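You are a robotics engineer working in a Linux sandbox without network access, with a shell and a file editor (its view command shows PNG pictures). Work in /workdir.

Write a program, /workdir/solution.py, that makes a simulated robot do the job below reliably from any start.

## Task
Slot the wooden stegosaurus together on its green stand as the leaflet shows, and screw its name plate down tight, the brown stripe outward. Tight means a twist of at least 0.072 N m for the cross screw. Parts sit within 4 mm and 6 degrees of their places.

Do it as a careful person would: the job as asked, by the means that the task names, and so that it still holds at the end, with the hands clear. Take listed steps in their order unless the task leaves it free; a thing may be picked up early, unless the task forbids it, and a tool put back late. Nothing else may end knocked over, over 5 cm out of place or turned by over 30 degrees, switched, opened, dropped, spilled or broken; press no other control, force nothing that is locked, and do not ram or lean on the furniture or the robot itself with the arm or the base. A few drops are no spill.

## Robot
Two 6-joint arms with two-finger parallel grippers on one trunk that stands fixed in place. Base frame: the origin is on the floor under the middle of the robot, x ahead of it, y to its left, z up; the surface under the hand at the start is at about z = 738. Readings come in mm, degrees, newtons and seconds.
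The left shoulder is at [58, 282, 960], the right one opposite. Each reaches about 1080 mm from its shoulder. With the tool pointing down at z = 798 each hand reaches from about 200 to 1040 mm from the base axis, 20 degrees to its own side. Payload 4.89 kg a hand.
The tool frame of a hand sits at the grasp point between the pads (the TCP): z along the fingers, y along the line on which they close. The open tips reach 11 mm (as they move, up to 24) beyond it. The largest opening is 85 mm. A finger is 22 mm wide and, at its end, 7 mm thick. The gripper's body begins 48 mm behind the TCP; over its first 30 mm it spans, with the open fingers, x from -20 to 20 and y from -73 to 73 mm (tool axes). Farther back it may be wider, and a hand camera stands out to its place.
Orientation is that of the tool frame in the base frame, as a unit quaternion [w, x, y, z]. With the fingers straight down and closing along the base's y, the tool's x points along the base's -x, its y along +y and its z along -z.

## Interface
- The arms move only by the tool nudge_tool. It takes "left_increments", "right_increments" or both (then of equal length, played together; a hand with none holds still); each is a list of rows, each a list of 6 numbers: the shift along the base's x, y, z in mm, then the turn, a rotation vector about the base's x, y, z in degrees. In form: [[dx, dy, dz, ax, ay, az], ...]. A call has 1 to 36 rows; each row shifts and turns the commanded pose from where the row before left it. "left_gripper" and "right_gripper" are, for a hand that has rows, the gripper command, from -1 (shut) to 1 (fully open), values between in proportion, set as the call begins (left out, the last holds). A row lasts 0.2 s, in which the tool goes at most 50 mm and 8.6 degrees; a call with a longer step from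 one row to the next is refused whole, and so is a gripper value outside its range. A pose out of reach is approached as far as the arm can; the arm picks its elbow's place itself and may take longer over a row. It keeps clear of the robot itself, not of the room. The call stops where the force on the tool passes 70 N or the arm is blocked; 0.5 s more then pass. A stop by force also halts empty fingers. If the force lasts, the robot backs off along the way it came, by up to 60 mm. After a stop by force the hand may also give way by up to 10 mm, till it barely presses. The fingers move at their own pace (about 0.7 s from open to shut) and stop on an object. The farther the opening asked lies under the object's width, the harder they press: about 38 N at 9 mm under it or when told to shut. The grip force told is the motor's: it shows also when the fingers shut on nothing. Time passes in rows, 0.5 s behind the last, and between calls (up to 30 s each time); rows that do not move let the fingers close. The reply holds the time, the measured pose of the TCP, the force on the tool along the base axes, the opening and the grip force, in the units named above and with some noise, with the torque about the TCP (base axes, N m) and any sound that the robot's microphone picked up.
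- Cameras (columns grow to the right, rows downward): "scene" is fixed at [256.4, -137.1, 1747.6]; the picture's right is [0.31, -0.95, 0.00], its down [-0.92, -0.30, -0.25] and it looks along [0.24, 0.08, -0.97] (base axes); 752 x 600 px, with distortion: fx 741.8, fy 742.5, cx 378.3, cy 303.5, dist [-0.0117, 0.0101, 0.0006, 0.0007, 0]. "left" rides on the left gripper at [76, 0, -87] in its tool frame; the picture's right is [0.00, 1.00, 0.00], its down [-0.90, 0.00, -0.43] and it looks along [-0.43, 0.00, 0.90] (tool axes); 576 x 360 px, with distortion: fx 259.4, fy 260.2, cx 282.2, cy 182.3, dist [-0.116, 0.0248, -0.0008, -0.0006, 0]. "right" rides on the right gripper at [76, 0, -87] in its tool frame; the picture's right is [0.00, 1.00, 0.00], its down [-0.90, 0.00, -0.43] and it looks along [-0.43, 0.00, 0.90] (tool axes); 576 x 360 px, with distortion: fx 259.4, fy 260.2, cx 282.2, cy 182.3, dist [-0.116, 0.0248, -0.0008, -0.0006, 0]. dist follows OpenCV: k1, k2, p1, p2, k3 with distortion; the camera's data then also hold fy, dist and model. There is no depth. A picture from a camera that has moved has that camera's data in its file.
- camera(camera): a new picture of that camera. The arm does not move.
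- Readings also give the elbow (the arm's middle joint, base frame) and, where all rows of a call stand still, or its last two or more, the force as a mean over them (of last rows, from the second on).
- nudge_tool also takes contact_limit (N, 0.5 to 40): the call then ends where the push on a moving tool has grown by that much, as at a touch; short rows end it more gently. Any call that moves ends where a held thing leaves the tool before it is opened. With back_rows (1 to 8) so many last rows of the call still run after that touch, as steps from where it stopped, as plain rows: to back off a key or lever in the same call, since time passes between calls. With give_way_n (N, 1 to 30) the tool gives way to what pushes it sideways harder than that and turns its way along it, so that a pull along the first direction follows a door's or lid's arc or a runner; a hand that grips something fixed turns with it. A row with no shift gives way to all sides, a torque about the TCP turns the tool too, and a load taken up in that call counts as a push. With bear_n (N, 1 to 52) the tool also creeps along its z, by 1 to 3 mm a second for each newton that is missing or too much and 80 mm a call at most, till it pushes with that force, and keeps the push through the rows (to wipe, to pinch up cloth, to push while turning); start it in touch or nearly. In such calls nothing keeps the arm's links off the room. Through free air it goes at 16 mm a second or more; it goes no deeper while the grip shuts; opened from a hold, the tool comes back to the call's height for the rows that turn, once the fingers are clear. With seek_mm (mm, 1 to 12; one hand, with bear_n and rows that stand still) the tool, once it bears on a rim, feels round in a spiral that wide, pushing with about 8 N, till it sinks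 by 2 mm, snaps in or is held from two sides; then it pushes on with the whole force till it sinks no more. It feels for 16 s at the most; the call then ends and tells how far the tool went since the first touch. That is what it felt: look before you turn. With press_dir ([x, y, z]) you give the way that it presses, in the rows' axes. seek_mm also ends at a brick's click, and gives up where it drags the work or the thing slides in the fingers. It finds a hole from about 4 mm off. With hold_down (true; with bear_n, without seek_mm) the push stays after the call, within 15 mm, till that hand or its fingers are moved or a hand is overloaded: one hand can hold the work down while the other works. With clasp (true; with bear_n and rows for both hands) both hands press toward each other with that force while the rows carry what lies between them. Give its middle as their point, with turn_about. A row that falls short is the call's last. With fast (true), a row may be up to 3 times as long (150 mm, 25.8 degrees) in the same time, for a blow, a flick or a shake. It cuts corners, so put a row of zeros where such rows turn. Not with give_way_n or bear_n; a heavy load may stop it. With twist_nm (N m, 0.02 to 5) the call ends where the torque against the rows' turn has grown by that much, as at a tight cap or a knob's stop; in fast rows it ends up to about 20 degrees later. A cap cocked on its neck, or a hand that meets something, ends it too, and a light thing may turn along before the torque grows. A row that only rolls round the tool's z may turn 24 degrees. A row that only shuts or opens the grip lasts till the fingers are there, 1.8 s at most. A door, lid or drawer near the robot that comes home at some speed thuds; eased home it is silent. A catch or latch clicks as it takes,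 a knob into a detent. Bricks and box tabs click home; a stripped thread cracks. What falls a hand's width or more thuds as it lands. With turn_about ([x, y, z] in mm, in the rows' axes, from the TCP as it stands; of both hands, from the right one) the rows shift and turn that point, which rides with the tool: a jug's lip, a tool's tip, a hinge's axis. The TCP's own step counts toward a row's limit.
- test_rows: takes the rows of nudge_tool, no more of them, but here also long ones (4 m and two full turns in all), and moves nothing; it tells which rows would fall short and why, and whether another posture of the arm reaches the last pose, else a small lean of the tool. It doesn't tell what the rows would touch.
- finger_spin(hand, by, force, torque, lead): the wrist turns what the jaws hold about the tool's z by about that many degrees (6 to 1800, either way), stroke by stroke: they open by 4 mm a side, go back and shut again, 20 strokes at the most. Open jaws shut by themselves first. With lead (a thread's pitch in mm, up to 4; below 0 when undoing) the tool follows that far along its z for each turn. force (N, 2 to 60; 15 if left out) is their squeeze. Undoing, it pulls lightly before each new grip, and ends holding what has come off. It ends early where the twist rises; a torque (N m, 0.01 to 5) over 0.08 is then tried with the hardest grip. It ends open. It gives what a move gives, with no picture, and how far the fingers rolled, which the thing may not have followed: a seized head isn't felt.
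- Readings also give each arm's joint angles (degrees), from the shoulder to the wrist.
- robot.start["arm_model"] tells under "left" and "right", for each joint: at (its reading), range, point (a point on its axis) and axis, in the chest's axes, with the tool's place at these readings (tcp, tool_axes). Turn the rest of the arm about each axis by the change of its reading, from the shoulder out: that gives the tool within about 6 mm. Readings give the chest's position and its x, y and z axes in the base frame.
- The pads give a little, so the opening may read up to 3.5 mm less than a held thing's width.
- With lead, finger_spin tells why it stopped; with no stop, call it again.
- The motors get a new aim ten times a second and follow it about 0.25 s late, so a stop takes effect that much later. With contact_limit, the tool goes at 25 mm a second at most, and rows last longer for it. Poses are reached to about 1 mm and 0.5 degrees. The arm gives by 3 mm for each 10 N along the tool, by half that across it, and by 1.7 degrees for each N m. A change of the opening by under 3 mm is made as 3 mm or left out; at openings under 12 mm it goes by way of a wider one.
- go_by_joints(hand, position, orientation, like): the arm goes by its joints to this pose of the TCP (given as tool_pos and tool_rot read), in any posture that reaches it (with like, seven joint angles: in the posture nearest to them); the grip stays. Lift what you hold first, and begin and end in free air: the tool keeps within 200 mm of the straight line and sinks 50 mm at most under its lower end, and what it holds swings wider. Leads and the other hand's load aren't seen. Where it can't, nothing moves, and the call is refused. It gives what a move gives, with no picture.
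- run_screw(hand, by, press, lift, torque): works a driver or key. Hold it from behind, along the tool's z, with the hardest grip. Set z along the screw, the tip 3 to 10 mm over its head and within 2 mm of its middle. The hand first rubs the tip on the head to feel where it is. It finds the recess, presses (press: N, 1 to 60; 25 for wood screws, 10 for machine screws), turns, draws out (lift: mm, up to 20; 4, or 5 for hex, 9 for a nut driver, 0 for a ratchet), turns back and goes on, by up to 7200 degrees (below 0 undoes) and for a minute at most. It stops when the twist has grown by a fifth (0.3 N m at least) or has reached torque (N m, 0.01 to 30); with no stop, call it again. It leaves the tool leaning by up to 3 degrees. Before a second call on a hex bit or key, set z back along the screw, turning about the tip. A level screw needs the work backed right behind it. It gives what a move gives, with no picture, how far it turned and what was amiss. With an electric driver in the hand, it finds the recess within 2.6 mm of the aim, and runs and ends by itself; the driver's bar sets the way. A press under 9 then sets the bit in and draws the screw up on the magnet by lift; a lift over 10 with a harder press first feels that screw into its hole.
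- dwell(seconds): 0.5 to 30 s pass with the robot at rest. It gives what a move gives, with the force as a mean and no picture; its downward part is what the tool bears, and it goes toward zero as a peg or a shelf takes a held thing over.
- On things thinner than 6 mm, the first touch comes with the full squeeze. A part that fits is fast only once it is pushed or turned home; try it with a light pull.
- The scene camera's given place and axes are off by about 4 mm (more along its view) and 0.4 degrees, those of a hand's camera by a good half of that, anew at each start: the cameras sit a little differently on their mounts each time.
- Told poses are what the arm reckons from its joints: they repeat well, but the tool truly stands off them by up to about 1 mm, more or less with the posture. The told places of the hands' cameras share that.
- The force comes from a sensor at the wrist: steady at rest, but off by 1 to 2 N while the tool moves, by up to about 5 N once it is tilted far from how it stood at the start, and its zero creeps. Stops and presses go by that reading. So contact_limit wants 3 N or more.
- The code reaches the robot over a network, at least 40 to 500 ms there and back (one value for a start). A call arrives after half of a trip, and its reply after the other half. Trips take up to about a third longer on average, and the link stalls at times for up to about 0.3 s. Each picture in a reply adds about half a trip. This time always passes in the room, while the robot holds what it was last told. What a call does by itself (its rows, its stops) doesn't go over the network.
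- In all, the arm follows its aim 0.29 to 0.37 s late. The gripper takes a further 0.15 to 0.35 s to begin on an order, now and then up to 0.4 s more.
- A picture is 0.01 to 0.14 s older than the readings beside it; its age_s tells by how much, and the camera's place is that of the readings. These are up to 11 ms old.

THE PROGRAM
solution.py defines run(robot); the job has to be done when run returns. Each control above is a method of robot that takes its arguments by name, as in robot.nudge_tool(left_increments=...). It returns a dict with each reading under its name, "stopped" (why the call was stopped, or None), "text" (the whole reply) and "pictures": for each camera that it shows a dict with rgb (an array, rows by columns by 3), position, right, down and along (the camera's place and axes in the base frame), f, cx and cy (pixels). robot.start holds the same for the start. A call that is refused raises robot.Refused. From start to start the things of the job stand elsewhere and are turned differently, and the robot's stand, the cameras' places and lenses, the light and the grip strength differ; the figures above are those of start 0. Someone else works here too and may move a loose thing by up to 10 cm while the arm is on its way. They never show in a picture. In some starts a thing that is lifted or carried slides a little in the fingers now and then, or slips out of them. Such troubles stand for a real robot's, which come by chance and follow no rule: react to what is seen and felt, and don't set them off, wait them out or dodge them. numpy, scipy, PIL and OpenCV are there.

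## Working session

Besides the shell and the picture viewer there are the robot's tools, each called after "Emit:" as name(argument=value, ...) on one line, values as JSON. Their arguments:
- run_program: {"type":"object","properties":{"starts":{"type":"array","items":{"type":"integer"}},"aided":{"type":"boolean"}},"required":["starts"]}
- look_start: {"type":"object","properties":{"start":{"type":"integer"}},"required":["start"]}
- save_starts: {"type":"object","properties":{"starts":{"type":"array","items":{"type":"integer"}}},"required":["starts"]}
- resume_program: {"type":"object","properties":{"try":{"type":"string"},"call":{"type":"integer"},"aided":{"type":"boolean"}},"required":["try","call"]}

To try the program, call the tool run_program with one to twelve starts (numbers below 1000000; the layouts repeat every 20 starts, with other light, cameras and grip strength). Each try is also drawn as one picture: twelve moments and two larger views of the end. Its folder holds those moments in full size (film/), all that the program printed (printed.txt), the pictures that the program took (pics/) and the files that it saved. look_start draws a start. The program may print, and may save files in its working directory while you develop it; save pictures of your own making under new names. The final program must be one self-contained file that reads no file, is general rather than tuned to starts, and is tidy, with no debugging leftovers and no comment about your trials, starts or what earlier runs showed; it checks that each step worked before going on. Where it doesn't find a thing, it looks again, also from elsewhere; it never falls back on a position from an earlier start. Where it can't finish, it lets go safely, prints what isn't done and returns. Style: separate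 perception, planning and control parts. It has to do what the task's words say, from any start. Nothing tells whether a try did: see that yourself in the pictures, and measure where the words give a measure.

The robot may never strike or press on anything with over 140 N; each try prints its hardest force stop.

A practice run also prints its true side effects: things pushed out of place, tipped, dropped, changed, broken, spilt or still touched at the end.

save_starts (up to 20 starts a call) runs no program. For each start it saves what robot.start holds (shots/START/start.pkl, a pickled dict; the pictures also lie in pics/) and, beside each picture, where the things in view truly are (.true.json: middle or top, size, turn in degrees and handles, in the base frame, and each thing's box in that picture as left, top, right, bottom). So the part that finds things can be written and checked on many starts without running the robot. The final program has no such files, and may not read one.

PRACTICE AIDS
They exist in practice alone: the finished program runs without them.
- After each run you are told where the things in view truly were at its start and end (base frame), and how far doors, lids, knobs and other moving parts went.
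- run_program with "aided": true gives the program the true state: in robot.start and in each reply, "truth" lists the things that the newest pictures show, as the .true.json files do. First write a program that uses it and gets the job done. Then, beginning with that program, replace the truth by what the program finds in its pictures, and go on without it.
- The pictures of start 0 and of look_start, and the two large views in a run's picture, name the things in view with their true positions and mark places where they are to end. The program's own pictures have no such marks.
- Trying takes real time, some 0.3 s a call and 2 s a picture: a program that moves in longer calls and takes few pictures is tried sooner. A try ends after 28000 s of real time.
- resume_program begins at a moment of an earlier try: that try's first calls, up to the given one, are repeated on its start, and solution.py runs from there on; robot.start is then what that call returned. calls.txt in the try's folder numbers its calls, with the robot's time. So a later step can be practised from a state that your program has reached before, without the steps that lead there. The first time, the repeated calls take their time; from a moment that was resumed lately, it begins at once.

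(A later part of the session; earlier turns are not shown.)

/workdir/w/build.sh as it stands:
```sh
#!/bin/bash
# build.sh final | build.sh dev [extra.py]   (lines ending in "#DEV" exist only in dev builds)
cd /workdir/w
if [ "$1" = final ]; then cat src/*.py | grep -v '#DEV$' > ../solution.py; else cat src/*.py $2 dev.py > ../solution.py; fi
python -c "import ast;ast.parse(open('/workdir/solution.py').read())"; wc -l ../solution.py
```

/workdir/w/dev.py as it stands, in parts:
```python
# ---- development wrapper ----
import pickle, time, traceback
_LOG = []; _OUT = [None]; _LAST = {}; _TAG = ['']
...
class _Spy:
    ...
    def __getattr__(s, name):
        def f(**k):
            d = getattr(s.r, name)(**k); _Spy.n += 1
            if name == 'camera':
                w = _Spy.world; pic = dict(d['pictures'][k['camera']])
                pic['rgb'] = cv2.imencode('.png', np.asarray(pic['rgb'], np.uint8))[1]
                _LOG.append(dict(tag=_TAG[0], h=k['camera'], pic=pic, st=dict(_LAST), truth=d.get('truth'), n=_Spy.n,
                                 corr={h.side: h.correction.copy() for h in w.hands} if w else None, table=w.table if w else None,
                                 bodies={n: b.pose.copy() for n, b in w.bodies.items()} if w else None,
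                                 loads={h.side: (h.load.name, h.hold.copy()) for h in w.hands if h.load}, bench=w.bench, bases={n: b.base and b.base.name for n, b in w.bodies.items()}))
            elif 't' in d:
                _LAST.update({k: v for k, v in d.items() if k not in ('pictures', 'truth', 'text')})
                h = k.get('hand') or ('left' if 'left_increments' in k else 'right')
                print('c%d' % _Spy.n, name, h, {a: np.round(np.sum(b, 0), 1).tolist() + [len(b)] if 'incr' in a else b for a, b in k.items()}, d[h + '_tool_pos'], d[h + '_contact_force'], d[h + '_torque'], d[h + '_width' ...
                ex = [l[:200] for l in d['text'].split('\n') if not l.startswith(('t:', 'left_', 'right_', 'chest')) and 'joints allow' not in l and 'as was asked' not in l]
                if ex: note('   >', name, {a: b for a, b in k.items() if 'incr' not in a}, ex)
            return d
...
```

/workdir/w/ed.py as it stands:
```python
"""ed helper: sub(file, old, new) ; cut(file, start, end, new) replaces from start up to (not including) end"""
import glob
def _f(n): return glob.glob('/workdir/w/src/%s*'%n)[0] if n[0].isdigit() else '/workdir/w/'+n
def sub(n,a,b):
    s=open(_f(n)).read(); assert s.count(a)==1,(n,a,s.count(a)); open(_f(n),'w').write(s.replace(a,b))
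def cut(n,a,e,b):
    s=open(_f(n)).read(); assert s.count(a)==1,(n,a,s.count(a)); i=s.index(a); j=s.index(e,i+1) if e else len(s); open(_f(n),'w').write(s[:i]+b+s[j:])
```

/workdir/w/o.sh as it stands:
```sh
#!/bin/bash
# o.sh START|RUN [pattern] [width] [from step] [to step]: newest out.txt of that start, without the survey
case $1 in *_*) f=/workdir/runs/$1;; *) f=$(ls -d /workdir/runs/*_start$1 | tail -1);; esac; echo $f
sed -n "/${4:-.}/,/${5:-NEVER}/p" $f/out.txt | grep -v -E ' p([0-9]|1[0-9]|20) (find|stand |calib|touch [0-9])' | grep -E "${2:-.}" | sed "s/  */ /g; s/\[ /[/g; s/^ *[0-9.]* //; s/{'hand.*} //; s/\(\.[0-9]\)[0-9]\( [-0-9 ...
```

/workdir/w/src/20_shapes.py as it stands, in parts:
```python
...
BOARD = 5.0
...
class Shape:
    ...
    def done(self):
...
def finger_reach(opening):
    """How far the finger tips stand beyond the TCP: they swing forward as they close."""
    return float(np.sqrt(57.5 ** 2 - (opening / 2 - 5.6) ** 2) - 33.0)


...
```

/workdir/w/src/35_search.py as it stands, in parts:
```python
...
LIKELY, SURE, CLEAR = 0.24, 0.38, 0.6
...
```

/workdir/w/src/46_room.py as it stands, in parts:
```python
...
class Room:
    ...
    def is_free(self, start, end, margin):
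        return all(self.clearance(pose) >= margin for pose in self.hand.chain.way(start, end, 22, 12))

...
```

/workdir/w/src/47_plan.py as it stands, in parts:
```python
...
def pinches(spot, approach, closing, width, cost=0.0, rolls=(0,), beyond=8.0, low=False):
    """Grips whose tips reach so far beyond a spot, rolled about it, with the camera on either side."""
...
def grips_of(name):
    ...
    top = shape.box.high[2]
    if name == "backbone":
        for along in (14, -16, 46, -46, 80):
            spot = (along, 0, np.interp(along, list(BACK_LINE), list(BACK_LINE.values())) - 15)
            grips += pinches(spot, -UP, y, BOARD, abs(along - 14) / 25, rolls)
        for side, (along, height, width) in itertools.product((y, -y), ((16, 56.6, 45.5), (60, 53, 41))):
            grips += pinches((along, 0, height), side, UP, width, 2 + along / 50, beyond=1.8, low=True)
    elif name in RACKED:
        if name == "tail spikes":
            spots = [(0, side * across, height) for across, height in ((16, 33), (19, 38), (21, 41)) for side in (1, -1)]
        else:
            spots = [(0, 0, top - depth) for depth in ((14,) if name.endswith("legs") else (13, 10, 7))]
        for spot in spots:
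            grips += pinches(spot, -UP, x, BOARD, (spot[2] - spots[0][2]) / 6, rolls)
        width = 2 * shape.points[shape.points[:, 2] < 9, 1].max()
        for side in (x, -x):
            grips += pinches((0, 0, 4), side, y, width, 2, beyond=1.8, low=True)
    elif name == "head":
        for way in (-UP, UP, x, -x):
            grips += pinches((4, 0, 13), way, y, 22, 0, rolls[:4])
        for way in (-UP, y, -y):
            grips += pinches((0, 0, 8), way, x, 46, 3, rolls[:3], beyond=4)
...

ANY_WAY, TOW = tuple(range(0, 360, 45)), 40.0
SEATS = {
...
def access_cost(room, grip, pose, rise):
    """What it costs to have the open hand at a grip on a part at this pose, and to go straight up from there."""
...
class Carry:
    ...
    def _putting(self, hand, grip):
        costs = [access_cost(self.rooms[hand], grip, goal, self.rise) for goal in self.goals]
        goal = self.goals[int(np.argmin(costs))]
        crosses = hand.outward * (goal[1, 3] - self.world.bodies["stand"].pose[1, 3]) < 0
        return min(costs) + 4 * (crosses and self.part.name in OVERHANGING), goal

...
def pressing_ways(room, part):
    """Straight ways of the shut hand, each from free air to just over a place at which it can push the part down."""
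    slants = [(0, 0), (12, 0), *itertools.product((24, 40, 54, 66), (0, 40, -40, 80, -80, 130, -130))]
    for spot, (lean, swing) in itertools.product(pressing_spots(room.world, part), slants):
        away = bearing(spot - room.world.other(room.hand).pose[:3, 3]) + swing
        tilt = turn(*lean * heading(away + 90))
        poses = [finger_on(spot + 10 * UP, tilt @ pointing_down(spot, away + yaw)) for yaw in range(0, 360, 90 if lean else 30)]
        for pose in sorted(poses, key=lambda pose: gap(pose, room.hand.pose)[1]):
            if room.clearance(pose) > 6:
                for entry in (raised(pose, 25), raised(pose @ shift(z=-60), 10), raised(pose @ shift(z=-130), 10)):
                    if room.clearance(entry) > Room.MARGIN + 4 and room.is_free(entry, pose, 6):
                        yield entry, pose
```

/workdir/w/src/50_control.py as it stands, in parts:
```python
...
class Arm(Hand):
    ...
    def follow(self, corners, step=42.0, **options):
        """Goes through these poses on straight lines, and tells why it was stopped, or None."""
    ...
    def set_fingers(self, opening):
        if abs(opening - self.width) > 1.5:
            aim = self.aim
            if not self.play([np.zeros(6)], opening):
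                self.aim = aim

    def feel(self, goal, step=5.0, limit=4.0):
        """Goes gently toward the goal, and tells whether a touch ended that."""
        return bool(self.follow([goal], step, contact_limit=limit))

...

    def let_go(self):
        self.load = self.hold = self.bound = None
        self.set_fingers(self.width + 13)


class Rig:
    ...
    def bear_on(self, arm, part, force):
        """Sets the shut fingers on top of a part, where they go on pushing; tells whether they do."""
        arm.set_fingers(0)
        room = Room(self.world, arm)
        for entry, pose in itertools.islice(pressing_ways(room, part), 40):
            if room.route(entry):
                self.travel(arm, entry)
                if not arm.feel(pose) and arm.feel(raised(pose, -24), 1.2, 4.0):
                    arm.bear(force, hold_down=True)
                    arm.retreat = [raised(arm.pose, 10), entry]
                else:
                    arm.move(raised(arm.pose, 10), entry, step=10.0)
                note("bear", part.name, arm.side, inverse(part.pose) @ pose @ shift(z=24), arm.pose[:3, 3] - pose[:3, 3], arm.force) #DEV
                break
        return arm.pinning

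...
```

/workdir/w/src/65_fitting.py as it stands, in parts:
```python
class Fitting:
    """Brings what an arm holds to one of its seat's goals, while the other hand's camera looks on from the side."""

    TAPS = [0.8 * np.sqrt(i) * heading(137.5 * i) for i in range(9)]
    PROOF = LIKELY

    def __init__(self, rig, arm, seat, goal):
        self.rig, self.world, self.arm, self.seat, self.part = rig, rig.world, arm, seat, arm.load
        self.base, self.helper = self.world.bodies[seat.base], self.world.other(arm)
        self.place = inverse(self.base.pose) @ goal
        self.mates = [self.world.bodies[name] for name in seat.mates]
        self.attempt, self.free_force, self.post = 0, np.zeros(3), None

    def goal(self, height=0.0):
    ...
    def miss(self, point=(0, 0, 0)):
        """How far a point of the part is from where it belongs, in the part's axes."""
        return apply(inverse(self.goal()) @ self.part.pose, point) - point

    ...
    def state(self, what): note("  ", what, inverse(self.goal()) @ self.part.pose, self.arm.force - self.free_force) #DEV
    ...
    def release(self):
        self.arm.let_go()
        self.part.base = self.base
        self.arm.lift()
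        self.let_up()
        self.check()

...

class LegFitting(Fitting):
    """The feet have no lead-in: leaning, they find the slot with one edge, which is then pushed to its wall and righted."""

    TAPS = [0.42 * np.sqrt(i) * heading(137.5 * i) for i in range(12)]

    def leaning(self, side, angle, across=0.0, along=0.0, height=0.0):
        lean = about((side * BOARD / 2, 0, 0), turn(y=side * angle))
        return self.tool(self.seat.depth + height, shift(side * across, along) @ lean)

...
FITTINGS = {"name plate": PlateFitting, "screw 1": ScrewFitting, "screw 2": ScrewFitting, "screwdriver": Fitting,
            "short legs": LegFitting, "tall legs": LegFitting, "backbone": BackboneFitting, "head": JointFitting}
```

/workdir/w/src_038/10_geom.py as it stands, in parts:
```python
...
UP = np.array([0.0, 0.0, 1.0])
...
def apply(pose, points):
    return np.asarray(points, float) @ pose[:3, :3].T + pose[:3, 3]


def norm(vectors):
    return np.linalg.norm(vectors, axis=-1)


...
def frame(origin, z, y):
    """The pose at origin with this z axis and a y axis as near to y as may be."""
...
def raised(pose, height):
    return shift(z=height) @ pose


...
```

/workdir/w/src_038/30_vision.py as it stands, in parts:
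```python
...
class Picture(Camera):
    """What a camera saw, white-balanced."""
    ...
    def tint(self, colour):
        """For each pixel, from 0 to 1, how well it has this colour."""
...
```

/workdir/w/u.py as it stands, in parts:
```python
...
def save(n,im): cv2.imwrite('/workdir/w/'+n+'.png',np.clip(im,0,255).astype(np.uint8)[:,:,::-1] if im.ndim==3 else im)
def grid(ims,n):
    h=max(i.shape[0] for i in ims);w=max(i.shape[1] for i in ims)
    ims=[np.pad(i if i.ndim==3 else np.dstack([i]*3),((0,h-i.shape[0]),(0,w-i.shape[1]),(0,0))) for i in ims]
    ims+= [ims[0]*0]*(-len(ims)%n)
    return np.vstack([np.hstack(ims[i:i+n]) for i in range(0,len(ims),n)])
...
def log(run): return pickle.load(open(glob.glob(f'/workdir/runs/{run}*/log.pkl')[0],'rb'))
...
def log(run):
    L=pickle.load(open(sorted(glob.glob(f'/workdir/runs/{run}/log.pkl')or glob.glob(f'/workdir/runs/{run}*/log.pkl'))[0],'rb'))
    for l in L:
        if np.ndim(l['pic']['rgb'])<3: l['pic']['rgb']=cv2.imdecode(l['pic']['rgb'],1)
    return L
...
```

View /workdir/w/a.png

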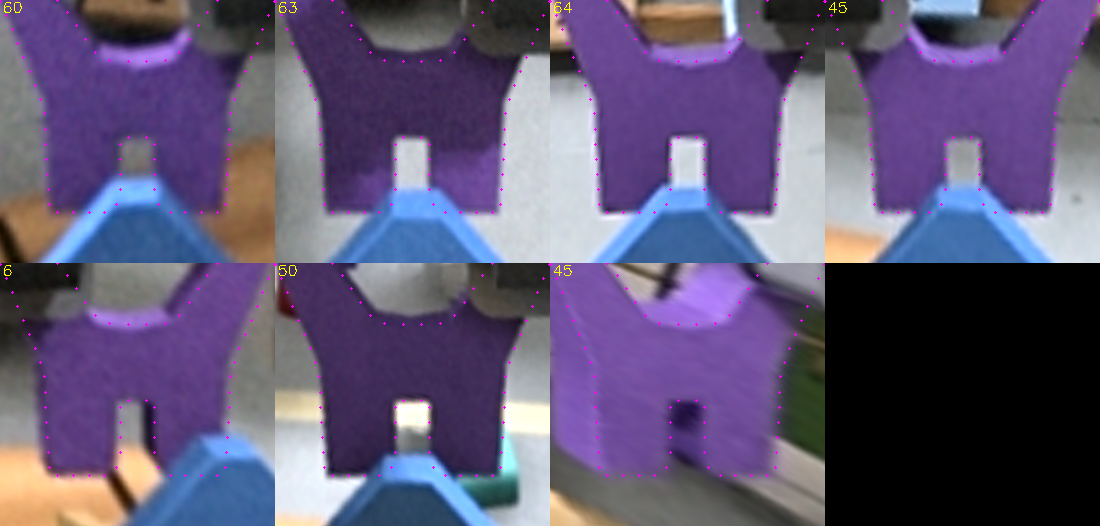

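```bash
cd /workdir/w; python - <<'E'
from lib import *
L=log('006_start6');ims=[]
for i,l in enumerate(L):
    p=Picture(l['pic'])
    for c in ('purple','blue'):
        m=p.tint(c)>.5
        if m.sum()>1500:
            n,lab,st,ce=cv2.connectedComponentsWithStats(np.uint8(m));k=1+st[1:,4].argmax();x,y,w,h,a=st[k]
            if a>1500:
                im=np.clip(p.rgb*1.4,0,255).astype(np.uint8)[max(0,y-8):y+h+8,max(0,x-8):x+w+8];f=360/max(im.shape[:2]);ims.append((a*(3 if c=='purple' else 1),cv2.resize(im,None,fx=f,fy=f,interpolation=cv2.INTER_CUBIC)));print(i,l['tag'],c,a,end=';')
ims.sort(key=lambda t:-t[0]);save('a',grid([i for _,i in ims[:6]],3))
E
```

```text
0 rack blue 2394;1 rack blue 1931;3 rack purple 1545;6 rack purple 1508;6 rack blue 4619;7 rack blue 3373;8 rack blue 4576;9 rack blue 1946;10 rack blue 1818;11 rack blue 4272;13 tall blue 1578;14 tall blue 1849;18 yellow blue 1826;22 red blue 1852;26 blue blue 2825;27 blue blue 2887;30 tail purple 2220;31 tail purple 2561;40 bone blue 1654;42 head blue 5598;43 head blue 3890;45 head blue 4292;46 head blue 6284;47 head blue 2553;49 head blue 4604;50 grip blue 2287;51 grip blue 2305;52 grip blue 2309;53 grip blue 2299;
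```

View /workdir/w/a.png

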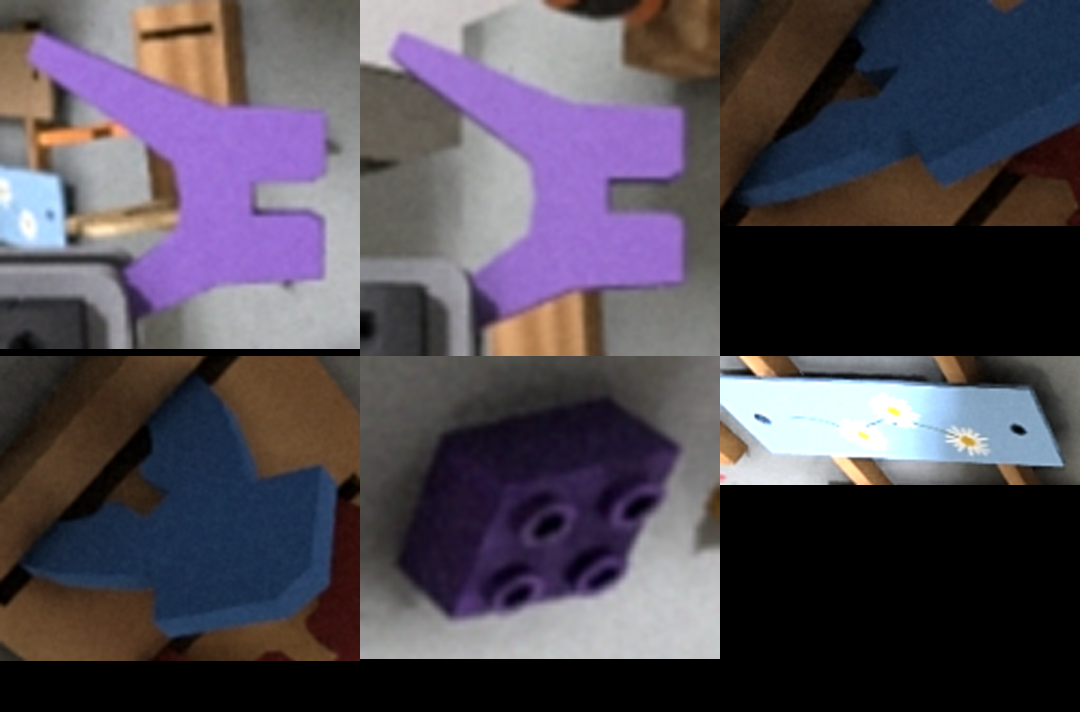

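```bash
cd /workdir/w; python - <<'E'
from ed import *
sub('47','''        if name == "tail spikes":
            spots = [(0, side * across, height) for across, height in ((16, 33), (19, 38), (21, 41)) for side in (1, -1)]
        else:
            spots = [(0, 0, top - depth) for depth in ((14,) if name.endswith("legs") else (13, 10, 7))]
        for spot in spots:
            grips += pinches(spot, -UP, x, BOARD, (spot[2] - spots[0][2]) / 6, rolls)''','''        if name == "tail spikes":
            spots = [(0, 0, 31), (0, 16, 33), (0, -16, 33), (0, 19, 38), (0, -19, 38)]
        else:
            spots = [(0, 0, top - depth) for depth in ((14,) if name.endswith("legs") else (13, 10, 7))]
        for spot in spots:
            grips += pinches(spot, -UP, x, BOARD, norm(np.subtract(spot, spots[0])) / 6, rolls)''')
sub('47','''        costs = [access_cost(self.rooms[hand], grip, goal, self.rise) for goal in self.goals]''','''        short = TAIL_START * (self.part.name == "tail spikes")
        costs = [access_cost(self.rooms[hand], grip, raised(goal, short), self.rise) for goal in self.goals]''')
sub('47',"ANY_WAY, TOW = tuple(range(0, 360, 45)), 40.0","ANY_WAY, TOW, TAIL_START = tuple(range(0, 360, 45)), 40.0, 7.5")
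sub('47','''    slants = [(0, 0), (12, 0),''','''    if part.name == "tail spikes":
        between = [frame(apply(part.pose, (43 + finger_reach(0)) * UP), -UP, side * part.pose[:3, 0]) for side in (1, -1)]
        yield from ((raised(pose, 50), pose) for pose in between if room.is_free(raised(pose, 50), pose, 3))
    slants = [(0, 0), (12, 0),''')
sub('50','''arm.feel(raised(pose, -24), 1.2, 4.0)''','''arm.feel(raised(pose, -26), 1.2, 4.0)''')
sub('50','''    def let_go(self):
        self.load = self.hold = self.bound = None
        self.set_fingers(self.width + 13)''','''    def let_go(self, room=13.0):
        self.load = self.hold = self.bound = None
        self.set_fingers(self.width + room)''')
sub('65','''    PROOF = LIKELY
''','''    PROOF, FINGER_ROOM = LIKELY, 13.0
''')
sub('65','''        self.arm.let_go()
        self.part.base = self.base''','''        self.arm.let_go(self.FINGER_ROOM)
        self.part.base = self.base''')
sub('65','''class LegFitting(Fitting):''','''class TailFitting(RibFitting):
    """The tail's middle ends flush with the back, so the fingers only start it in its joint; it is pushed home afterward."""

    FINGER_ROOM = 8.0

    def press(self):
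        self.arm.follow([raised(self.arm.pose, max(0.0, TAIL_START - self.miss()[2]))])
        self.state("started") #DEV
        return True


class LegFitting(Fitting):''')
sub('65','''"backbone": BackboneFitting, "head": JointFitting}''','''"backbone": BackboneFitting, "tail spikes": TailFitting,
            "head": JointFitting}''')
E
export OMP_NUM_THREADS=1 OPENBLAS_NUM_THREADS=1; (python t19.py "range(0,10)" > o1.txt &  python t19.py "range(10,20)" > o2.txt; wait); cat o1.txt o2.txt | sed 's/([a-z][a-z]:[^)]*)//g' | cut -c1-170
```

```text
0 stand [ 522 -134] l lr rl l l r l l l r l r r l 45s
1 stand [545  63] l rl rl ?t11 ?t22 l l l l l l r r l 22s
2 stand [ 469 -174] l [screw 1 [593 -36] stop] lr ?t11 ?t22 r r r r r r r r l 34s
3 stand [674 -39] l [screw 1 [ 580 -118] stop] rl r r r l l l r r r r l3 34s
4 stand [611 -16] r rl rl r r l r r r l r r r l 15s
5 stand [ 733 -125] l lr lr r r r l r r r r r r l 30s
6 stand [439 -73] l rl rl ?t11 ?t22 r r l r r r r r l 44s
7 stand [ 525 -180] r [screw 1 [ 374 -463] stop] lr ?t11 ?t22 r r r r r r r r l 40s
8 stand [693 -98] r lr lr r r r l r l r l l l r 20s
9 stand [ 879 -117] r [screw 1 [ 680 -317] stop] [screw 2 [884  17] stop] r r r l2 [backbone [1012 -104] tow] r3 r r2 r2 r l2 60s
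10 stand [696 -62] r rl rl r r r l r r r l l l r 18s
11 stand [545  57] l lr lr ?t11 ?t22 r l r l r l r r l 37s
12 stand [720  34] r rl lr r r r l r l r l l r l 25s
13 stand [ 490 -222] r lr rl ?t11 ?t22 r r r r r r r r l 24s
14 stand [663  -3] l rl [screw 2 [ 825 -199] stop] r r r r l r r r r r l 31s
15 stand [737 -29] l rl rl r r r l r l r l r r l 20s
16 stand [730  23] l lr rl r r r l l l r l r r l 20s
17 stand [ 494 -213] l rl [screw 2 [ 656 -441] stop] ?t11 ?t22 r r r r r r r r l 36s
18 stand [ 442 -148] l rl [screw 2 [ 364 -463] stop] ?t11 ?t22 r r l r r r r r l 38s
19 stand [774 -10] l rl lr r r r l r2 l r l l2 r l 21s
```

```bash
cd /workdir/w; ./build.sh dev
```

```text
2978 ../solution.py
```

Emit:
run_program(starts=[61,62,69,65,67,68], aided=true)

```text
start 61: the program ran to its end; ended at 2350 s after 891 calls; force stops 0; side effects: none; picture: runs/040_start61/film.png
truly, at the start (base frame, mm): dinosaur stand middle [545.0, 64.0, 751.0], turned -83.0 degrees; short leg frame middle [631.0, -146.0, 789.0], turned 14.0 degrees; tall leg frame middle [599.0, 320.0, 797.0], turned 4.0 degrees; red rib middle [507.0, 313.0, 786.0], turned 4.0 degrees; orange rib middle [586.0, -157.0, 796.0], turned 14.0 degrees; yellow rib middle [553.0, 316.0, 791.0], turned 4.0 degrees; blue rib middle [461.0, 309.0, 779.0], turned 4.0 degrees; tail spike piece middle [541.0, -168.0, 771.0], turned 14.0 degrees; dinosaur backbone middle [680.0, 134.0, 795.0], turned -84.0 degrees; dinosaur head middle [489.0, 221.0, 754.0], turned -4.0 degrees; name plate middle [406.0, 87.0, 765.0], turned -75.0 degrees; cross screw middle [631.0, 89.0, 746.0], turned 32.0 degrees; cross screw middle [750.0, 36.0, 746.0], turned 136.0 degrees; stubby screwdriver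 middle [459.0, -110.0, 795.0], turned 101.0 degrees; white two-by-three brick middle [453.0, 551.0, 755.0], turned -82.0 degrees; red round brick middle [540.0, 527.0, 755.0], turned 98.0 degrees
truly, at the end (base frame, mm): dinosaur stand middle [530.0, 54.0, 751.0], turned -80.0 degrees; short leg frame middle [538.0, 120.0, 789.0], turned 100.0 degrees; tall leg frame middle [559.0, -6.0, 797.0], turned 99.0 degrees; red rib middle [543.0, 89.0, 849.0], turned 100.0 degrees; orange rib middle [549.0, 57.0, 856.0], turned 100.0 degrees; yellow rib middle [554.0, 25.0, 856.0], turned -80.0 degrees; blue rib middle [564.0, -38.0, 841.0], turned -80.0 degrees; tail spike piece middle [570.0, -71.0, 837.0], turned 100.0 degrees; dinosaur backbone middle [551.0, 44.0, 831.0], turned -80.0 degrees; dinosaur head middle [525.0, 194.0, 832.0], turned -80.0 degrees; name plate middle [488.0, 47.0, 761.0], turned -80.0 degrees; cross screw middle [494.0, 9.0, 759.0], turned -54.0 degrees; cross screw middle [481.0, 84.0, 759.0], turned -38.0 degrees; white two-by-three brick middle [453.0, 551.0, 755.0], turned -82.0 degrees; red round brick middle [540.0, 527.0, 755.0], turned 98.0 degrees; purple two-by-two brick middle [527.0, 587.0, 755.0], turned -79.0 degrees
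solution.py:1082: UserWarning: Gimbal lock detected. Setting third angle to zero since it is not possible to uniquely determine all angles.
  note("find", name, most, best and best.pose) #DEV
solution.py:2252: UserWarning: Gimbal lock detected. Setting third angle to zero since it is not possible to uniquely determine all angles.
  note("plan", part.name, *[x for s in plan for x in (s.hand.side, s.grip.tool, s.grip.cost)]) #DEV
All done.

start 62: the program ran to its end; ended at 1155 s after 362 calls; force stops 0; side effects: none; picture: runs/040_start62/film.png
truly, at the start (base frame, mm): dinosaur stand middle [470.0, -174.0, 742.0], turned -86.0 degrees; short leg frame middle [497.0, -341.0, 780.0], turned -4.0 degrees; tall leg frame middle [509.0, 91.0, 789.0], turned -33.0 degrees; red rib middle [432.0, 141.0, 777.0], turned -33.0 degrees; orange rib middle [451.0, -338.0, 787.0], turned -4.0 degrees; yellow rib middle [470.0, 116.0, 783.0], turned -33.0 degrees; blue rib middle [393.0, 166.0, 770.0], turned -33.0 degrees; tail spike piece middle [405.0, -335.0, 762.0], turned -4.0 degrees; dinosaur backbone middle [634.0, -197.0, 786.0], turned -98.0 degrees; dinosaur head middle [579.0, -79.0, 746.0], turned -101.0 degrees; name plate middle [356.0, -174.0, 756.0], turned -94.0 degrees; cross screw middle [593.0, -36.0, 738.0], turned -62.0 degrees; cross screw middle [439.0, -41.0, 738.0], turned -60.0 degrees; red round brick middle [557.0, 313.0, 746.0], turned 85.0 degrees; purple two-by-two brick middle [559.0, 375.0, 746.0], turned -91.0 degrees; stegosaurus leaflet middle [804.0, -148.0, 867.0], turned -88.0 degrees
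truly, at the end (base frame, mm): dinosaur stand middle [460.0, -164.0, 742.0], turned -88.0 degrees; short leg frame middle [497.0, -341.0, 780.0], turned -4.0 degrees; tall leg frame middle [509.0, 91.0, 789.0], turned -33.0 degrees; red rib middle [432.0, 141.0, 777.0], turned -33.0 degrees; orange rib middle [451.0, -338.0, 787.0], turned -4.0 degrees; yellow rib middle [470.0, 116.0, 783.0], turned -33.0 degrees; blue rib middle [393.0, 166.0, 770.0], turned -33.0 degrees; tail spike piece middle [405.0, -335.0, 762.0], turned -4.0 degrees; dinosaur backbone middle [634.0, -197.0, 786.0], turned -98.0 degrees; dinosaur head middle [579.0, -79.0, 746.0], turned -101.0 degrees; name plate middle [418.0, -165.0, 752.0], turned -89.0 degrees; cross screw middle [416.0, -128.0, 750.0], turned 111.0 degrees; cross screw middle [418.0, -204.0, 750.0], turned 1.0 degrees; pink two-by-three brick middle [416.0, 434.0, 746.0], turned -93.0 degrees; yellow two-by-three building plate middle [483.0, 435.0, 740.0], turned -92.0 degrees; white two-by-three brick middle [478.0, 356.0, 746.0], turned -94.0 degrees
Couldn't put back the screwdriver: the left arm has no free way.
Not done: put back screwdriver

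start 69: the program ran to its end; ended at 1489 s after 488 calls; force stops 0; side effects: none; picture: runs/040_start69/film.png
truly, at the start (base frame, mm): dinosaur stand middle [879.0, -117.0, 755.0], turned -97.0 degrees; short leg frame middle [912.0, -369.0, 793.0], turned -23.0 degrees; tall leg frame middle [931.0, 127.0, 802.0], turned 0.0 degrees; red rib middle [839.0, 126.0, 790.0], turned 0.0 degrees; orange rib middle [870.0, -351.0, 800.0], turned -23.0 degrees; yellow rib middle [885.0, 126.0, 796.0], turned 0.0 degrees; blue rib middle [793.0, 126.0, 783.0], turned 0.0 degrees; tail spike piece middle [828.0, -333.0, 775.0], turned -23.0 degrees; dinosaur backbone middle [1012.0, -105.0, 799.0], turned -91.0 degrees; dinosaur head middle [721.0, 4.0, 759.0], turned -158.0 degrees; name plate middle [773.0, -132.0, 769.0], turned -96.0 degrees; cross screw middle [681.0, -318.0, 751.0], turned 107.0 degrees; cross screw middle [884.0, 17.0, 751.0], turned 11.0 degrees; stubby screwdriver middle [750.0, -335.0, 799.0], turned 80.0 degrees; fittings stand middle [762.0, -228.0, 765.0], turned -96.0 degrees; pink two-by-three brick middle [835.0, 425.0, 759.0], turned -95.0 degrees
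truly, at the end (base frame, mm): dinosaur stand middle [870.0, -116.0, 755.0], turned -87.0 degrees; short leg frame middle [885.0, -51.0, 793.0], turned -87.0 degrees; tall leg frame middle [892.0, -179.0, 802.0], turned 93.0 degrees; red rib middle [838.0, 126.0, 790.0], turned 1.0 degrees; orange rib middle [870.0, -351.0, 800.0], turned -23.0 degrees; yellow rib middle [884.0, 126.0, 796.0], turned 1.0 degrees; blue rib middle [792.0, 125.0, 783.0], turned 1.0 degrees; tail spike piece middle [828.0, -333.0, 775.0], turned -23.0 degrees; dinosaur backbone middle [1012.0, -105.0, 799.0], turned -91.0 degrees; dinosaur head middle [721.0, 4.0, 759.0], turned -158.0 degrees; name plate middle [827.0, -117.0, 765.0], turned -87.0 degrees; cross screw middle [829.0, -156.0, 763.0], turned -14.0 degrees; cross screw middle [824.0, -80.0, 763.0], turned -11.0 degrees; stubby screwdriver middle [751.0, -335.0, 799.0], turned 90.0 degrees
Couldn't fit the backbone: no hand can take the backbone there.
Not done: fit backbone

start 65: the program ran to its end; ended at 3485 s after 1209 calls; force stops 0; side effects: none; picture: runs/040_start65/film.png
truly, at the start (base frame, mm): dinosaur stand middle [734.0, -125.0, 753.0], turned -70.0 degrees; short leg frame middle [924.0, -342.0, 791.0], turned 0.0 degrees; tall leg frame middle [819.0, 176.0, 799.0], turned 17.0 degrees; red rib middle [731.0, 149.0, 788.0], turned 17.0 degrees; orange rib middle [878.0, -343.0, 798.0], turned 0.0 degrees; yellow rib middle [775.0, 163.0, 793.0], turned 17.0 degrees; blue rib middle [687.0, 136.0, 781.0], turned 17.0 degrees; tail spike piece middle [832.0, -343.0, 773.0], turned 0.0 degrees; dinosaur backbone middle [871.0, -109.0, 797.0], turned -80.0 degrees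; dinosaur head middle [807.0, 75.0, 756.0], turned 82.0 degrees; name plate middle [595.0, -55.0, 767.0], turned -86.0 degrees; cross screw middle [733.0, 35.0, 748.0], turned 103.0 degrees; cross screw middle [553.0, 10.0, 748.0], turned -123.0 degrees; stubby screwdriver middle [608.0, -259.0, 797.0], turned 90.0 degrees; red round brick middle [689.0, 322.0, 756.0], turned 101.0 degrees; white two-by-three brick middle [601.0, 342.0, 756.0], turned -78.0 degrees
truly, at the end (base frame, mm): dinosaur stand middle [728.0, -131.0, 753.0], turned -71.0 degrees; short leg frame middle [725.0, -64.0, 791.0], turned 109.0 degrees; tall leg frame middle [768.0, -185.0, 799.0], turned 109.0 degrees; red rib middle [736.0, -94.0, 851.0], turned -71.0 degrees; orange rib middle [747.0, -125.0, 858.0], turned 109.0 degrees; yellow rib middle [757.0, -155.0, 858.0], turned -71.0 degrees; blue rib middle [778.0, -215.0, 843.0], turned -71.0 degrees; tail spike piece middle [790.0, -247.0, 839.0], turned 110.0 degrees; dinosaur backbone middle [751.0, -137.0, 833.0], turned -71.0 degrees; dinosaur head middle [700.0, 7.0, 834.0], turned -71.0 degrees; name plate middle [688.0, -145.0, 763.0], turned -71.0 degrees; cross screw middle [675.0, -109.0, 761.0], turned 10.0 degrees; cross screw middle [700.0, -181.0, 761.0], turned 5.0 degrees; pink two-by-three brick middle [519.0, 400.0, 756.0], turned -77.0 degrees; yellow two-by-three building plate middle [584.0, 419.0, 750.0], turned -76.0 degrees; white two-by-three brick middle [601.0, 342.0, 756.0], turned -78.0 degrees
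All done.

start 67: the program ran to its end; ended at 2478 s after 824 calls; force stops 1, the hardest at 70 N; side effects: none; picture: runs/040_start67/film.png
truly, at the start (base frame, mm): dinosaur stand middle [526.0, -180.0, 747.0], turned -102.0 degrees; short leg frame middle [555.0, -441.0, 785.0], turned -44.0 degrees; tall leg frame middle [610.0, -1.0, 793.0], turned -19.0 degrees; red rib middle [523.0, 29.0, 782.0], turned -19.0 degrees; orange rib middle [522.0, -409.0, 792.0], turned -44.0 degrees; yellow rib middle [567.0, 14.0, 787.0], turned -19.0 degrees; blue rib middle [480.0, 44.0, 775.0], turned -19.0 degrees; tail spike piece middle [489.0, -377.0, 767.0], turned -44.0 degrees; dinosaur backbone middle [650.0, -254.0, 791.0], turned -103.0 degrees; dinosaur head middle [443.0, 127.0, 750.0], turned -175.0 degrees; name plate middle [386.0, -144.0, 761.0], turned -106.0 degrees; cross screw middle [375.0, -463.0, 742.0], turned -158.0 degrees; cross screw middle [349.0, -42.0, 742.0], turned -153.0 degrees; slotted stand middle [522.0, -409.0, 746.0], turned -134.0 degrees; stubby screwdriver middle [330.0, -340.0, 791.0], turned 70.0 degrees; red round brick middle [609.0, 227.0, 750.0], turned 83.0 degrees
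truly, at the end (base frame, mm): dinosaur stand middle [517.0, -169.0, 747.0], turned -103.0 degrees; short leg frame middle [555.0, -441.0, 785.0], turned -44.0 degrees; tall leg frame middle [610.0, -1.0, 793.0], turned -19.0 degrees; red rib middle [523.0, 29.0, 782.0], turned -19.0 degrees; orange rib middle [522.0, -409.0, 792.0], turned -44.0 degrees; yellow rib middle [567.0, 14.0, 787.0], turned -19.0 degrees; blue rib middle [480.0, 44.0, 775.0], turned -19.0 degrees; tail spike piece middle [489.0, -377.0, 767.0], turned -44.0 degrees; dinosaur backbone middle [650.0, -254.0, 791.0], turned -103.0 degrees; dinosaur head middle [443.0, 127.0, 750.0], turned -175.0 degrees; name plate middle [475.0, -160.0, 757.0], turned -103.0 degrees; cross screw middle [467.0, -196.0, 755.0], turned -46.0 degrees; stubby screwdriver middle [335.0, -341.0, 791.0], turned -64.0 degrees; slotted stand middle [522.0, -409.0, 746.0], turned -134.0 degrees; fittings stand middle [362.0, -231.0, 757.0], turned -105.0 degrees; backbone rest middle [653.0, -241.0, 769.0], turned -103.0 degrees
solution.py:2252: UserWarning: Gimbal lock detected. Setting third angle to zero since it is not possible to uniquely determine all angles.
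  note("plan", part.name, *[x for s in plan for x in (s.hand.side, s.grip.tool, s.grip.cost)]) #DEV
Couldn't fit the short legs: the left arm has no way out.
Not done: fit short legs

start 68: the program ran to its end; ended at 1774 s after 639 calls; force stops 0; side effects: none; picture: runs/040_start68/film.png
truly, at the start (base frame, mm): dinosaur stand middle [693.0, -99.0, 748.0], turned 59.0 degrees; short leg frame middle [611.0, -370.0, 786.0], turned -48.0 degrees; tall leg frame middle [799.0, 31.0, 794.0], turned -56.0 degrees; red rib middle [748.0, 107.0, 783.0], turned -56.0 degrees; orange rib middle [580.0, -335.0, 793.0], turned -48.0 degrees; yellow rib middle [774.0, 69.0, 788.0], turned -56.0 degrees; blue rib middle [723.0, 146.0, 776.0], turned -56.0 degrees; tail spike piece middle [550.0, -301.0, 768.0], turned -48.0 degrees; dinosaur backbone middle [766.0, -251.0, 792.0], turned -130.0 degrees; dinosaur head middle [926.0, -43.0, 751.0], turned 67.0 degrees; name plate middle [579.0, -26.0, 762.0], turned -122.0 degrees; cross screw middle [639.0, -233.0, 743.0], turned -167.0 degrees; cross screw middle [637.0, 115.0, 743.0], turned -98.0 degrees; stubby screwdriver middle [471.0, -198.0, 792.0], turned 54.0 degrees; fittings stand middle [528.0, -107.0, 758.0], turned -122.0 degrees; slotted stand middle [580.0, -335.0, 747.0], turned -138.0 degrees
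truly, at the end (base frame, mm): dinosaur stand middle [692.0, -99.0, 748.0], turned 57.0 degrees; short leg frame middle [642.0, -142.0, 786.0], turned -123.0 degrees; tall leg frame middle [712.0, -34.0, 794.0], turned -123.0 degrees; red rib middle [660.0, -115.0, 846.0], turned -123.0 degrees; orange rib middle [677.0, -88.0, 853.0], turned -123.0 degrees; yellow rib middle [695.0, -61.0, 853.0], turned -123.0 degrees; blue rib middle [730.0, -8.0, 838.0], turned -123.0 degrees; tail spike piece middle [748.0, 21.0, 834.0], turned -123.0 degrees; dinosaur backbone middle [684.0, -77.0, 828.0], turned 57.0 degrees; dinosaur head middle [601.0, -205.0, 829.0], turned 57.0 degrees; name plate middle [728.0, -122.0, 758.0], turned 57.0 degrees; corrugated card middle [398.0, -533.0, 754.0], turned -121.0 degrees; daisy blotter middle [475.0, -579.0, 753.0], turned -121.0 degrees; drying rest middle [475.0, -579.0, 746.0], turned -121.0 degrees; ladybird board middle [553.0, -624.0, 756.0], turned -121.0 degrees; slotted stand middle [580.0, -335.0, 747.0], turned -138.0 degrees
All done.
```

```bash
cd /workdir/w; sed -i 's/^import pickle, time, traceback/import pickle, time, traceback, warnings; warnings.filterwarnings("ignore", "Gimbal")/' dev.py; for s in 61 65 68 69; do ./o.sh $s "TROUBLE|sidled|rub 1 |hangs|started|bear tail|left the tool" 100 | uniq -f2; done; ./o.sh 67 "TROUBLE|STEP|plan|stopo|> |grasp" 150 "STEP tighten screw 1" | grep -v -E "run_screw|push on|touch" | head -24; grep -E "70 N|force" ../runs/040_start67/calls.log | cut -c1-330 | head -3
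```

```text
/workdir/runs/040_start61
c459 p133 hangs [0.7 0.3 0. ] [0.6 0.2 -2.2]
c482 p138 hangs [0.9 0.4 0. ] [0.8 0.1 -2.3]
c600 p172 rub 1 [-0.2 -0.7 9.9 | 0.3 -0.1 0.2] [-1.6 3.3 7.3]
c647 p184 rub 1 [-0.1 -0.3 7.4 | -0.6 -0.0 -0.2] [0.4 -2.4 5.3]
c689 p197 > nudge_tool {} ['stopped in row 4 (left hand): the held thing left the tool; the commande
c689 p197 TROUBLE the yellow rib isn't where it was
c801 p228 started [1.9 -0.3 5.6 | -0.0 0.7 -0.1] [1. 0.4 -2.3]
c821 p231 bear tail spikes right [5.7 -4.9 42.1 | 179.5 39.9 139.5] [-0.0 0.1 -16.2] [-4.6 1.7 15.6]
/workdir/runs/040_start65
c280 p117 TROUBLE the screw 2 wasn't found
c726 p285 hangs [-0.7 -1.3 -0.1] [-0.5 -1.2 -2.5]
c932 p343 rub 1 [-0.9 0.0 11.7 | 0.6 0.3 -0.0] [0.3 -2. 7.8]
c1021 p366 sidled 0.0 [6, -6] [-0.6 0.2 13.5 | 1.2 -0.4 0.2] [1.6 -0.1 -0.6]
c1024 p367 started [-0.6 -0.2 8.2 | 1.1 -0.4 0.2] [1.6 -0.2 2. ]
c1054 p373 TROUBLE the tail spikes isn't home
c1089 p381 rub 1 [0.5 0.6 12.6 | 1.5 0.1 0.1] [-1.3 1.4 7.3]
c1103 p382 started [-1.3 0.8 6.5 | 2.2 0.4 0.0] [-2.4 1.2 -0.4]
c1123 p385 bear tail spikes right [-6.3 -4.8 41.9 | -179.1 -38.5 -141.6] [0.2 0.0 -17.1] [-3.4 -2. 1
/workdir/runs/040_start68
c196 p48 hangs [0.7 0.8 -0.9] [0.4 0.4 -2.3]
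c474 p126 rub 1 [-0.1 0.6 6.4 | 1.0 -0.4 0.2] [-0.3 -1. 3.9]
c477 p127 started [0.0 0.1 4.7 | 0.2 -0.2 0.4] [1.1 -0.1 -3.1]
c547 p144 TROUBLE the tail spikes isn't home
c587 p155 sidled -0.0 [6, -6] [1.7 1.1 23.1 | 0.1 0.2 0.3] [-0.7 0.6 -0.4]
c590 p156 sidled 1.5 [6, -6] [1.7 1.5 18.9 | 0.1 0.3 0.3] [-0.6 0.7 0.5]
c593 p157 rub 1 [1.5 0.7 10.8 | 0.1 0.0 0.5] [-1.7 -1.4 6.7]
c606 p158 started [1.2 1.7 8.8 | 0.8 -0.0 0.5] [-1.7 -0.5 2.3]
c623 p159 bear tail spikes left [5.6 4.9 42.1 | -179.4 39.9 -139.3] [0.7 -0.3 -19.5] [-1.3 -1. 14.8]
/workdir/runs/040_start69
c289 p91 TROUBLE the screw 2 didn't pass to the right hand
c339 p101 hangs [-0.1 0.6 1. ] [1.1 0.6 -0.4]
c390 p112 hangs [0.6 -0.6 -0.2] [0.4 -0.4 -2. ]
c474 p133 TROUBLE no hand can take the backbone there
/workdir/runs/040_start67
c649 p248 STEP tighten screw 1
c649 p248 plan screwdriver left [0.0 0.0 85.4 | 180.0 0.0 180.0] 0.00
c650 p248 > nudge_tool {'left_gripper': 0.08235294117647052} ['stops so far: 1, the hardest at 70 N']
c651 p248 > nudge_tool {} ['stops so far: 1, the hardest at 70 N']
c653 p249 > nudge_tool {'contact_limit': 4.0} ['stops so far: 1, the hardest at 70 N']
c654 p249 > nudge_tool {'contact_limit': 4.0} ['stops so far: 1, the hardest at 70 N']
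c655 p249 > nudge_tool {'left_gripper': -1.0} ['stops so far: 1, the hardest at 70 N']
c655 p249 grasp screwdriver 34.4 33 [-0.2 0.9 0.2]
c656 p249 > nudge_tool {} ['stops so far: 1, the hardest at 70 N']
c657 p249 > nudge_tool {} ['stops so far: 1, the hardest at 70 N']
c658 p249 > nudge_tool {} ['stops so far: 1, the hardest at 70 N']
c659 p249 > nudge_tool {'right_gripper': 1.0} ['stops so far: 1, the hardest at 70 N']
c660 p249 > nudge_tool {} ['stops so far: 1, the hardest at 70 N']
c663 p251 > nudge_tool {'contact_limit': 4.0} ['stops so far: 1, the hardest at 70 N']
c666 p253 > dwell {'seconds': 0.8} ['stops so far: 1, the hardest at 70 N']
c667 p253 > nudge_tool {} ['stops so far: 1, the hardest at 70 N']
c668 p253 > nudge_tool {'contact_limit': 4.0} ['stops so far: 1, the hardest at 70 N']
c670 p253 > nudge_tool {} ['stops so far: 1, the hardest at 70 N']
c671 p253 > dwell {'seconds': 0.8} ['stops so far: 1, the hardest at 70 N']
c672 p253 > nudge_tool {'contact_limit': 4.0} ['stops so far: 1, the hardest at 70 N']
c674 p254 > dwell {'seconds': 0.8} ['stops so far: 1, the hardest at 70 N']
c675 p254 > nudge_tool {'contact_limit': 4.0} ['stops so far: 1, the hardest at 70 N']
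c677 p254 > nudge_tool {} ['stops so far: 1, the hardest at 70 N']
c19 nudge_tool left {'left_increments': [-0.1, 0.1, -10.9, 0.0, -0.0, 0.0, 12], 'contact_limit': 4.0} [526.2, -179.9, 778.3] [-0.1, 0.2, 1.7] [-0.03, -0.02, 0.01] 0.0 stopped in row 9 (left hand): the force on the tool changed by as much as was asked; the commanded pose now lies on the row's line, as far along as the tool got No
c46 nudge_tool right {'right_increments': [0.0, 0.0, -11.0, 0.0, 0.0, 0.0, 13], 'contact_limit': 4.0} [526.2, -179.6, 778.7] [-0.2, -0.2, 0.7] [0.03, -0.08, 0.0] 0.0 stopped in row 8 (right hand): the force on the tool changed by as much as was asked; the commanded pose now lies on the row's line, as far along as the tool got No
c78 nudge_tool right {'right_increments': [0.0, 0.0, -7.0, 0.0, 0.0, 0.0, 13], 'contact_limit': 3.0} [484.5, -171.3, 779.8] [0.0, -0.6, 0.0] [0.08, 0.0, 0.0] 22.0 stopped in row 8 (right hand): the force on the tool changed by as much as was asked; the commanded pose now lies on the row's line, as far along as the tool got None
```

```bash
cd /workdir/w; sed -i "s/l.startswith(('t:', 'left_', 'right_', 'chest'))/l.startswith(('t:', 'left_', 'right_', 'chest', 'stops so'))/" dev.py; ./o.sh 67 "TROUBLE|STEP|plan|stopo|> |grasp|screw \[.*\] 0\.[3-9]" 130 "STEP find screw 1" | grep -v -E "run_screw|push on|touch|\['stops so far|TRUTH" | head -40; n=$(grep -m1 "stops so far" ../runs/040_start67/out.txt | awk '{print $2}'); grep -B2 -A1 "^$n " ../runs/040_start67/calls.log | cut -c1-300; ./o.sh 65 "TROUBLE|STEP|screw \[" 60 "STEP find screw 1" "STEP fit screw 1" | grep -v TRUTH | awk '{printf "%s %s %s %s; ", $4,$5,$6,$7}' | cut -c1-900
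```

```text
/workdir/runs/040_start67
c110 p31 STEP find screw 1
c117 p34 screw [352.7 -44.0 741.7] 0.37 [341.5 -41.1 740.1 | 0.0 -78.0 171.9]
c130 p40 screw [378.2 -461.0 741.7] 0.59 [368.2 -466.8 740.0 | -0.0 -78.0 -152.7]
c130 p40 STEP find screw 2
c252 p97 > nudge_tool {} ["right hand out of reach, approached as far as the arm can: row 4 (row 4: the arm would meet the robot's
c314 p126 TROUBLE the screw 2 wasn't found
c316 p126 STEP find screw 2
c438 p182 > nudge_tool {} ["right hand out of reach, approached as far as the arm can: row 21 (row 21: the arm would meet the robo
c462 p194 screw [349.3 -42.7 741.7] 0.47 [342.2 -37.9 740.1 | 0.0 -78.0 155.6]
c462 p194 STEP fit screw 1
c462 p194 stopover right [19.6 0.0 21.3 | 180.0 78.0 -0.0] [430.0 -54.9 740.4 | -0.0 -78.0 -152.7]
c470 p195 grasp screw 1 8.8 12.00 [-1.2 0. -0.6]
c542 p226 screw [437.8 -53.2 741.7] 0.78 [429.9 -55.4 740.1 | 0.0 -78.0 -155.4]
c542 p226 plan screw 1 left [23.8 0.0 1.3 | 180.0 -78.0 180.0] 0.00 right [0.0 0.0 35.0 | 180.0 0.0 180.0] 0.00
c551 p227 grasp screw 1 0.0 4.00 [-0.9 0.8 4.8]
c551 p227 TROUBLE the screw 1 isn't where it was
c553 p227 STEP fit screw 1
c572 p236 screw [438.8 -50.4 741.7] 0.72 [430.5 -55.7 740.0 | 0.0 -78.0 -152.2]
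c572 p236 plan screw 1 left [23.8 0.0 1.3 | 180.0 -78.0 180.0] 0.00 right [0.0 0.0 35.0 | 180.0 0.0 180.0] 0.00
c581 p237 grasp screw 1 4.1 4.00 [0.1 0.9 0.7]
c593 p239 grasp screw 1 8.8 9.00 [-0.1 -2.4 0.4]
c611 p242 STEP fit screw 2
c611 p242 plan screw 2 right [23.8 0.0 1.3 | 180.0 -78.0 180.0] 0.00 left [0.0 0.0 35.0 | 180.0 0.0 180.0] 0.00
c619 p243 grasp screw 2 4.1 4.00 [0.3 -0.1 0.3]
c631 p245 grasp screw 2 9.2 9.00 [-0.6 0.3 0. ]
c649 p248 STEP tighten screw 1
c649 p248 plan screwdriver left [0.0 0.0 85.4 | 180.0 0.0 180.0] 0.00
c655 p249 grasp screwdriver 34.4 33 [-0.2 0.9 0.2]
c679 p254 STEP tighten screw 2
c679 p254 plan screwdriver left [-0.3 0.0 99.2 | 179.8 0.5 179.9] 0.00
c705 p259 TROUBLE the screwdriver isn't where it was
c706 p259 STEP tighten screw 2
c729 p269 plan screwdriver right [0.0 16.9 44.0 | 90.0 90.0 0.0] 3.00 left [0.0 0.0 85.4 | 180.0 0.0 90.0] 0.00
c735 p270 grasp screwdriver 26.0 26.50 [1.5 -1.2 0.6]
c737 p270 TROUBLE the screwdriver isn't where it was
c738 p270 STEP tighten screw 2
c742 p272 plan screwdriver right [-16.9 0.0 44.0 | -0.0 90.0 0.0] 3.00 left [0.0 0.0 85.4 | 180.0 0.0 90.0] 0.00
c748 p273 grasp screwdriver 25.6 26.50 [1. -0.5 -0.1]
c758 p275 grasp screwdriver 34.4 33 [1.5 1.8 -0.5]
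c549 nudge_tool left {'left_increments': [-0.1, -0.0, -6.5, 0.0, 0.0, -0.1, 8], 'contact_limit': 3.0} [426.8, -56.7, 762.7] [-0.4, 1.3, -0.3] [-0.19, -0.03, 0.0] 16.8 stopped in row 7 (left hand): the force on the tool changed by as much as was asked; the commanded pose now lies on the row's line, a
c550 nudge_tool left {'left_increments': [-0.1, -0.0, 0.9, 0.0, 0.0, -0.1, 1]} [426.8, -56.7, 763.9] [-0.6, 1.2, 0.0] [-0.18, -0.05, -0.01] 16.8 None None
c551 nudge_tool left {'left_increments': [0.0, 0.0, 0.0, 0.0, 0.0, 0.0, 1], 'left_gripper': -1.0} [426.3, -57.3, 766.8] [-0.9, 0.8, 4.8] [-0.07, -0.13, 0.0] 0.0 stopped in row 1 (left hand): the force on the tool passed its limit at 70 N (the readings are from after the stop); the commanded pose is 
c552 nudge_tool left {'left_increments': [0.0, 0.0, 30.0, 0.0, 0.0, 0.0, 9], 'contact_limit': 15.0} [426.3, -57.2, 774.5] [-0.5, 0.9, -1.0] [-0.15, -0.03, -0.01] 0.0 stopped in row 3 (left hand): the held thing left the tool; the commanded pose is now the measured one None
   ; find screw 1 ; [552.1 14.4 747.6] 0.31; [733.6 30.9 747.6] 0.53; find screw 2 ; [628.6 -80.0 747.6] 0.18; [556.6 0.9 747.6] 0.11; [625.6 -30.5 747.6] 0.18; [922.6 -258.5 747.6] 0.12; [769.6 -20.0 747.6] 0.09; [628.6 -105.5 747.6] 0.11; [681.1 -104.9 764.4] 0.00; [706.4 -175.5 764.4] 0.00; [693.6 136.2 761.9 ]; [825.4 197.4 761.9 ]; [737.6 37.1 747.6] 0.24; [646.7 -53.5 764.4] 0.02; [680.8 157.4 761.9 ]; [989.6 -321.3 747.6] 0.22; [829.1 94.1 747.6] 0.13; [850.1 155.6 747.6] 0.17; [755.4 -14.6 764.5] 0.03; [692.6 114.0 761.9 ]; [827.6 -195.3 747.6] 0.11; [634.1 -232.8 747.6] 0.10; [646.7 -53.5 764.4] 0.02; the screw 2 wasn't; find screw 2 ; [821.6 52.1 747.6] 0.24; [610.1 -526.8 747.6] 0.06; [892.1 170.6 747.6] 0.04; [706.4 -175.5 764.4] 0.00; [681.1 -104.9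 764.4] 0.00; [466.1 -378.3 747.6] 0.05; [943.1 -376.8 747.6] 0.16; [691.6 132.5 761.9 ]; [620.6 -28.8 747.6] 0.19; [623.6 -78.3 
```

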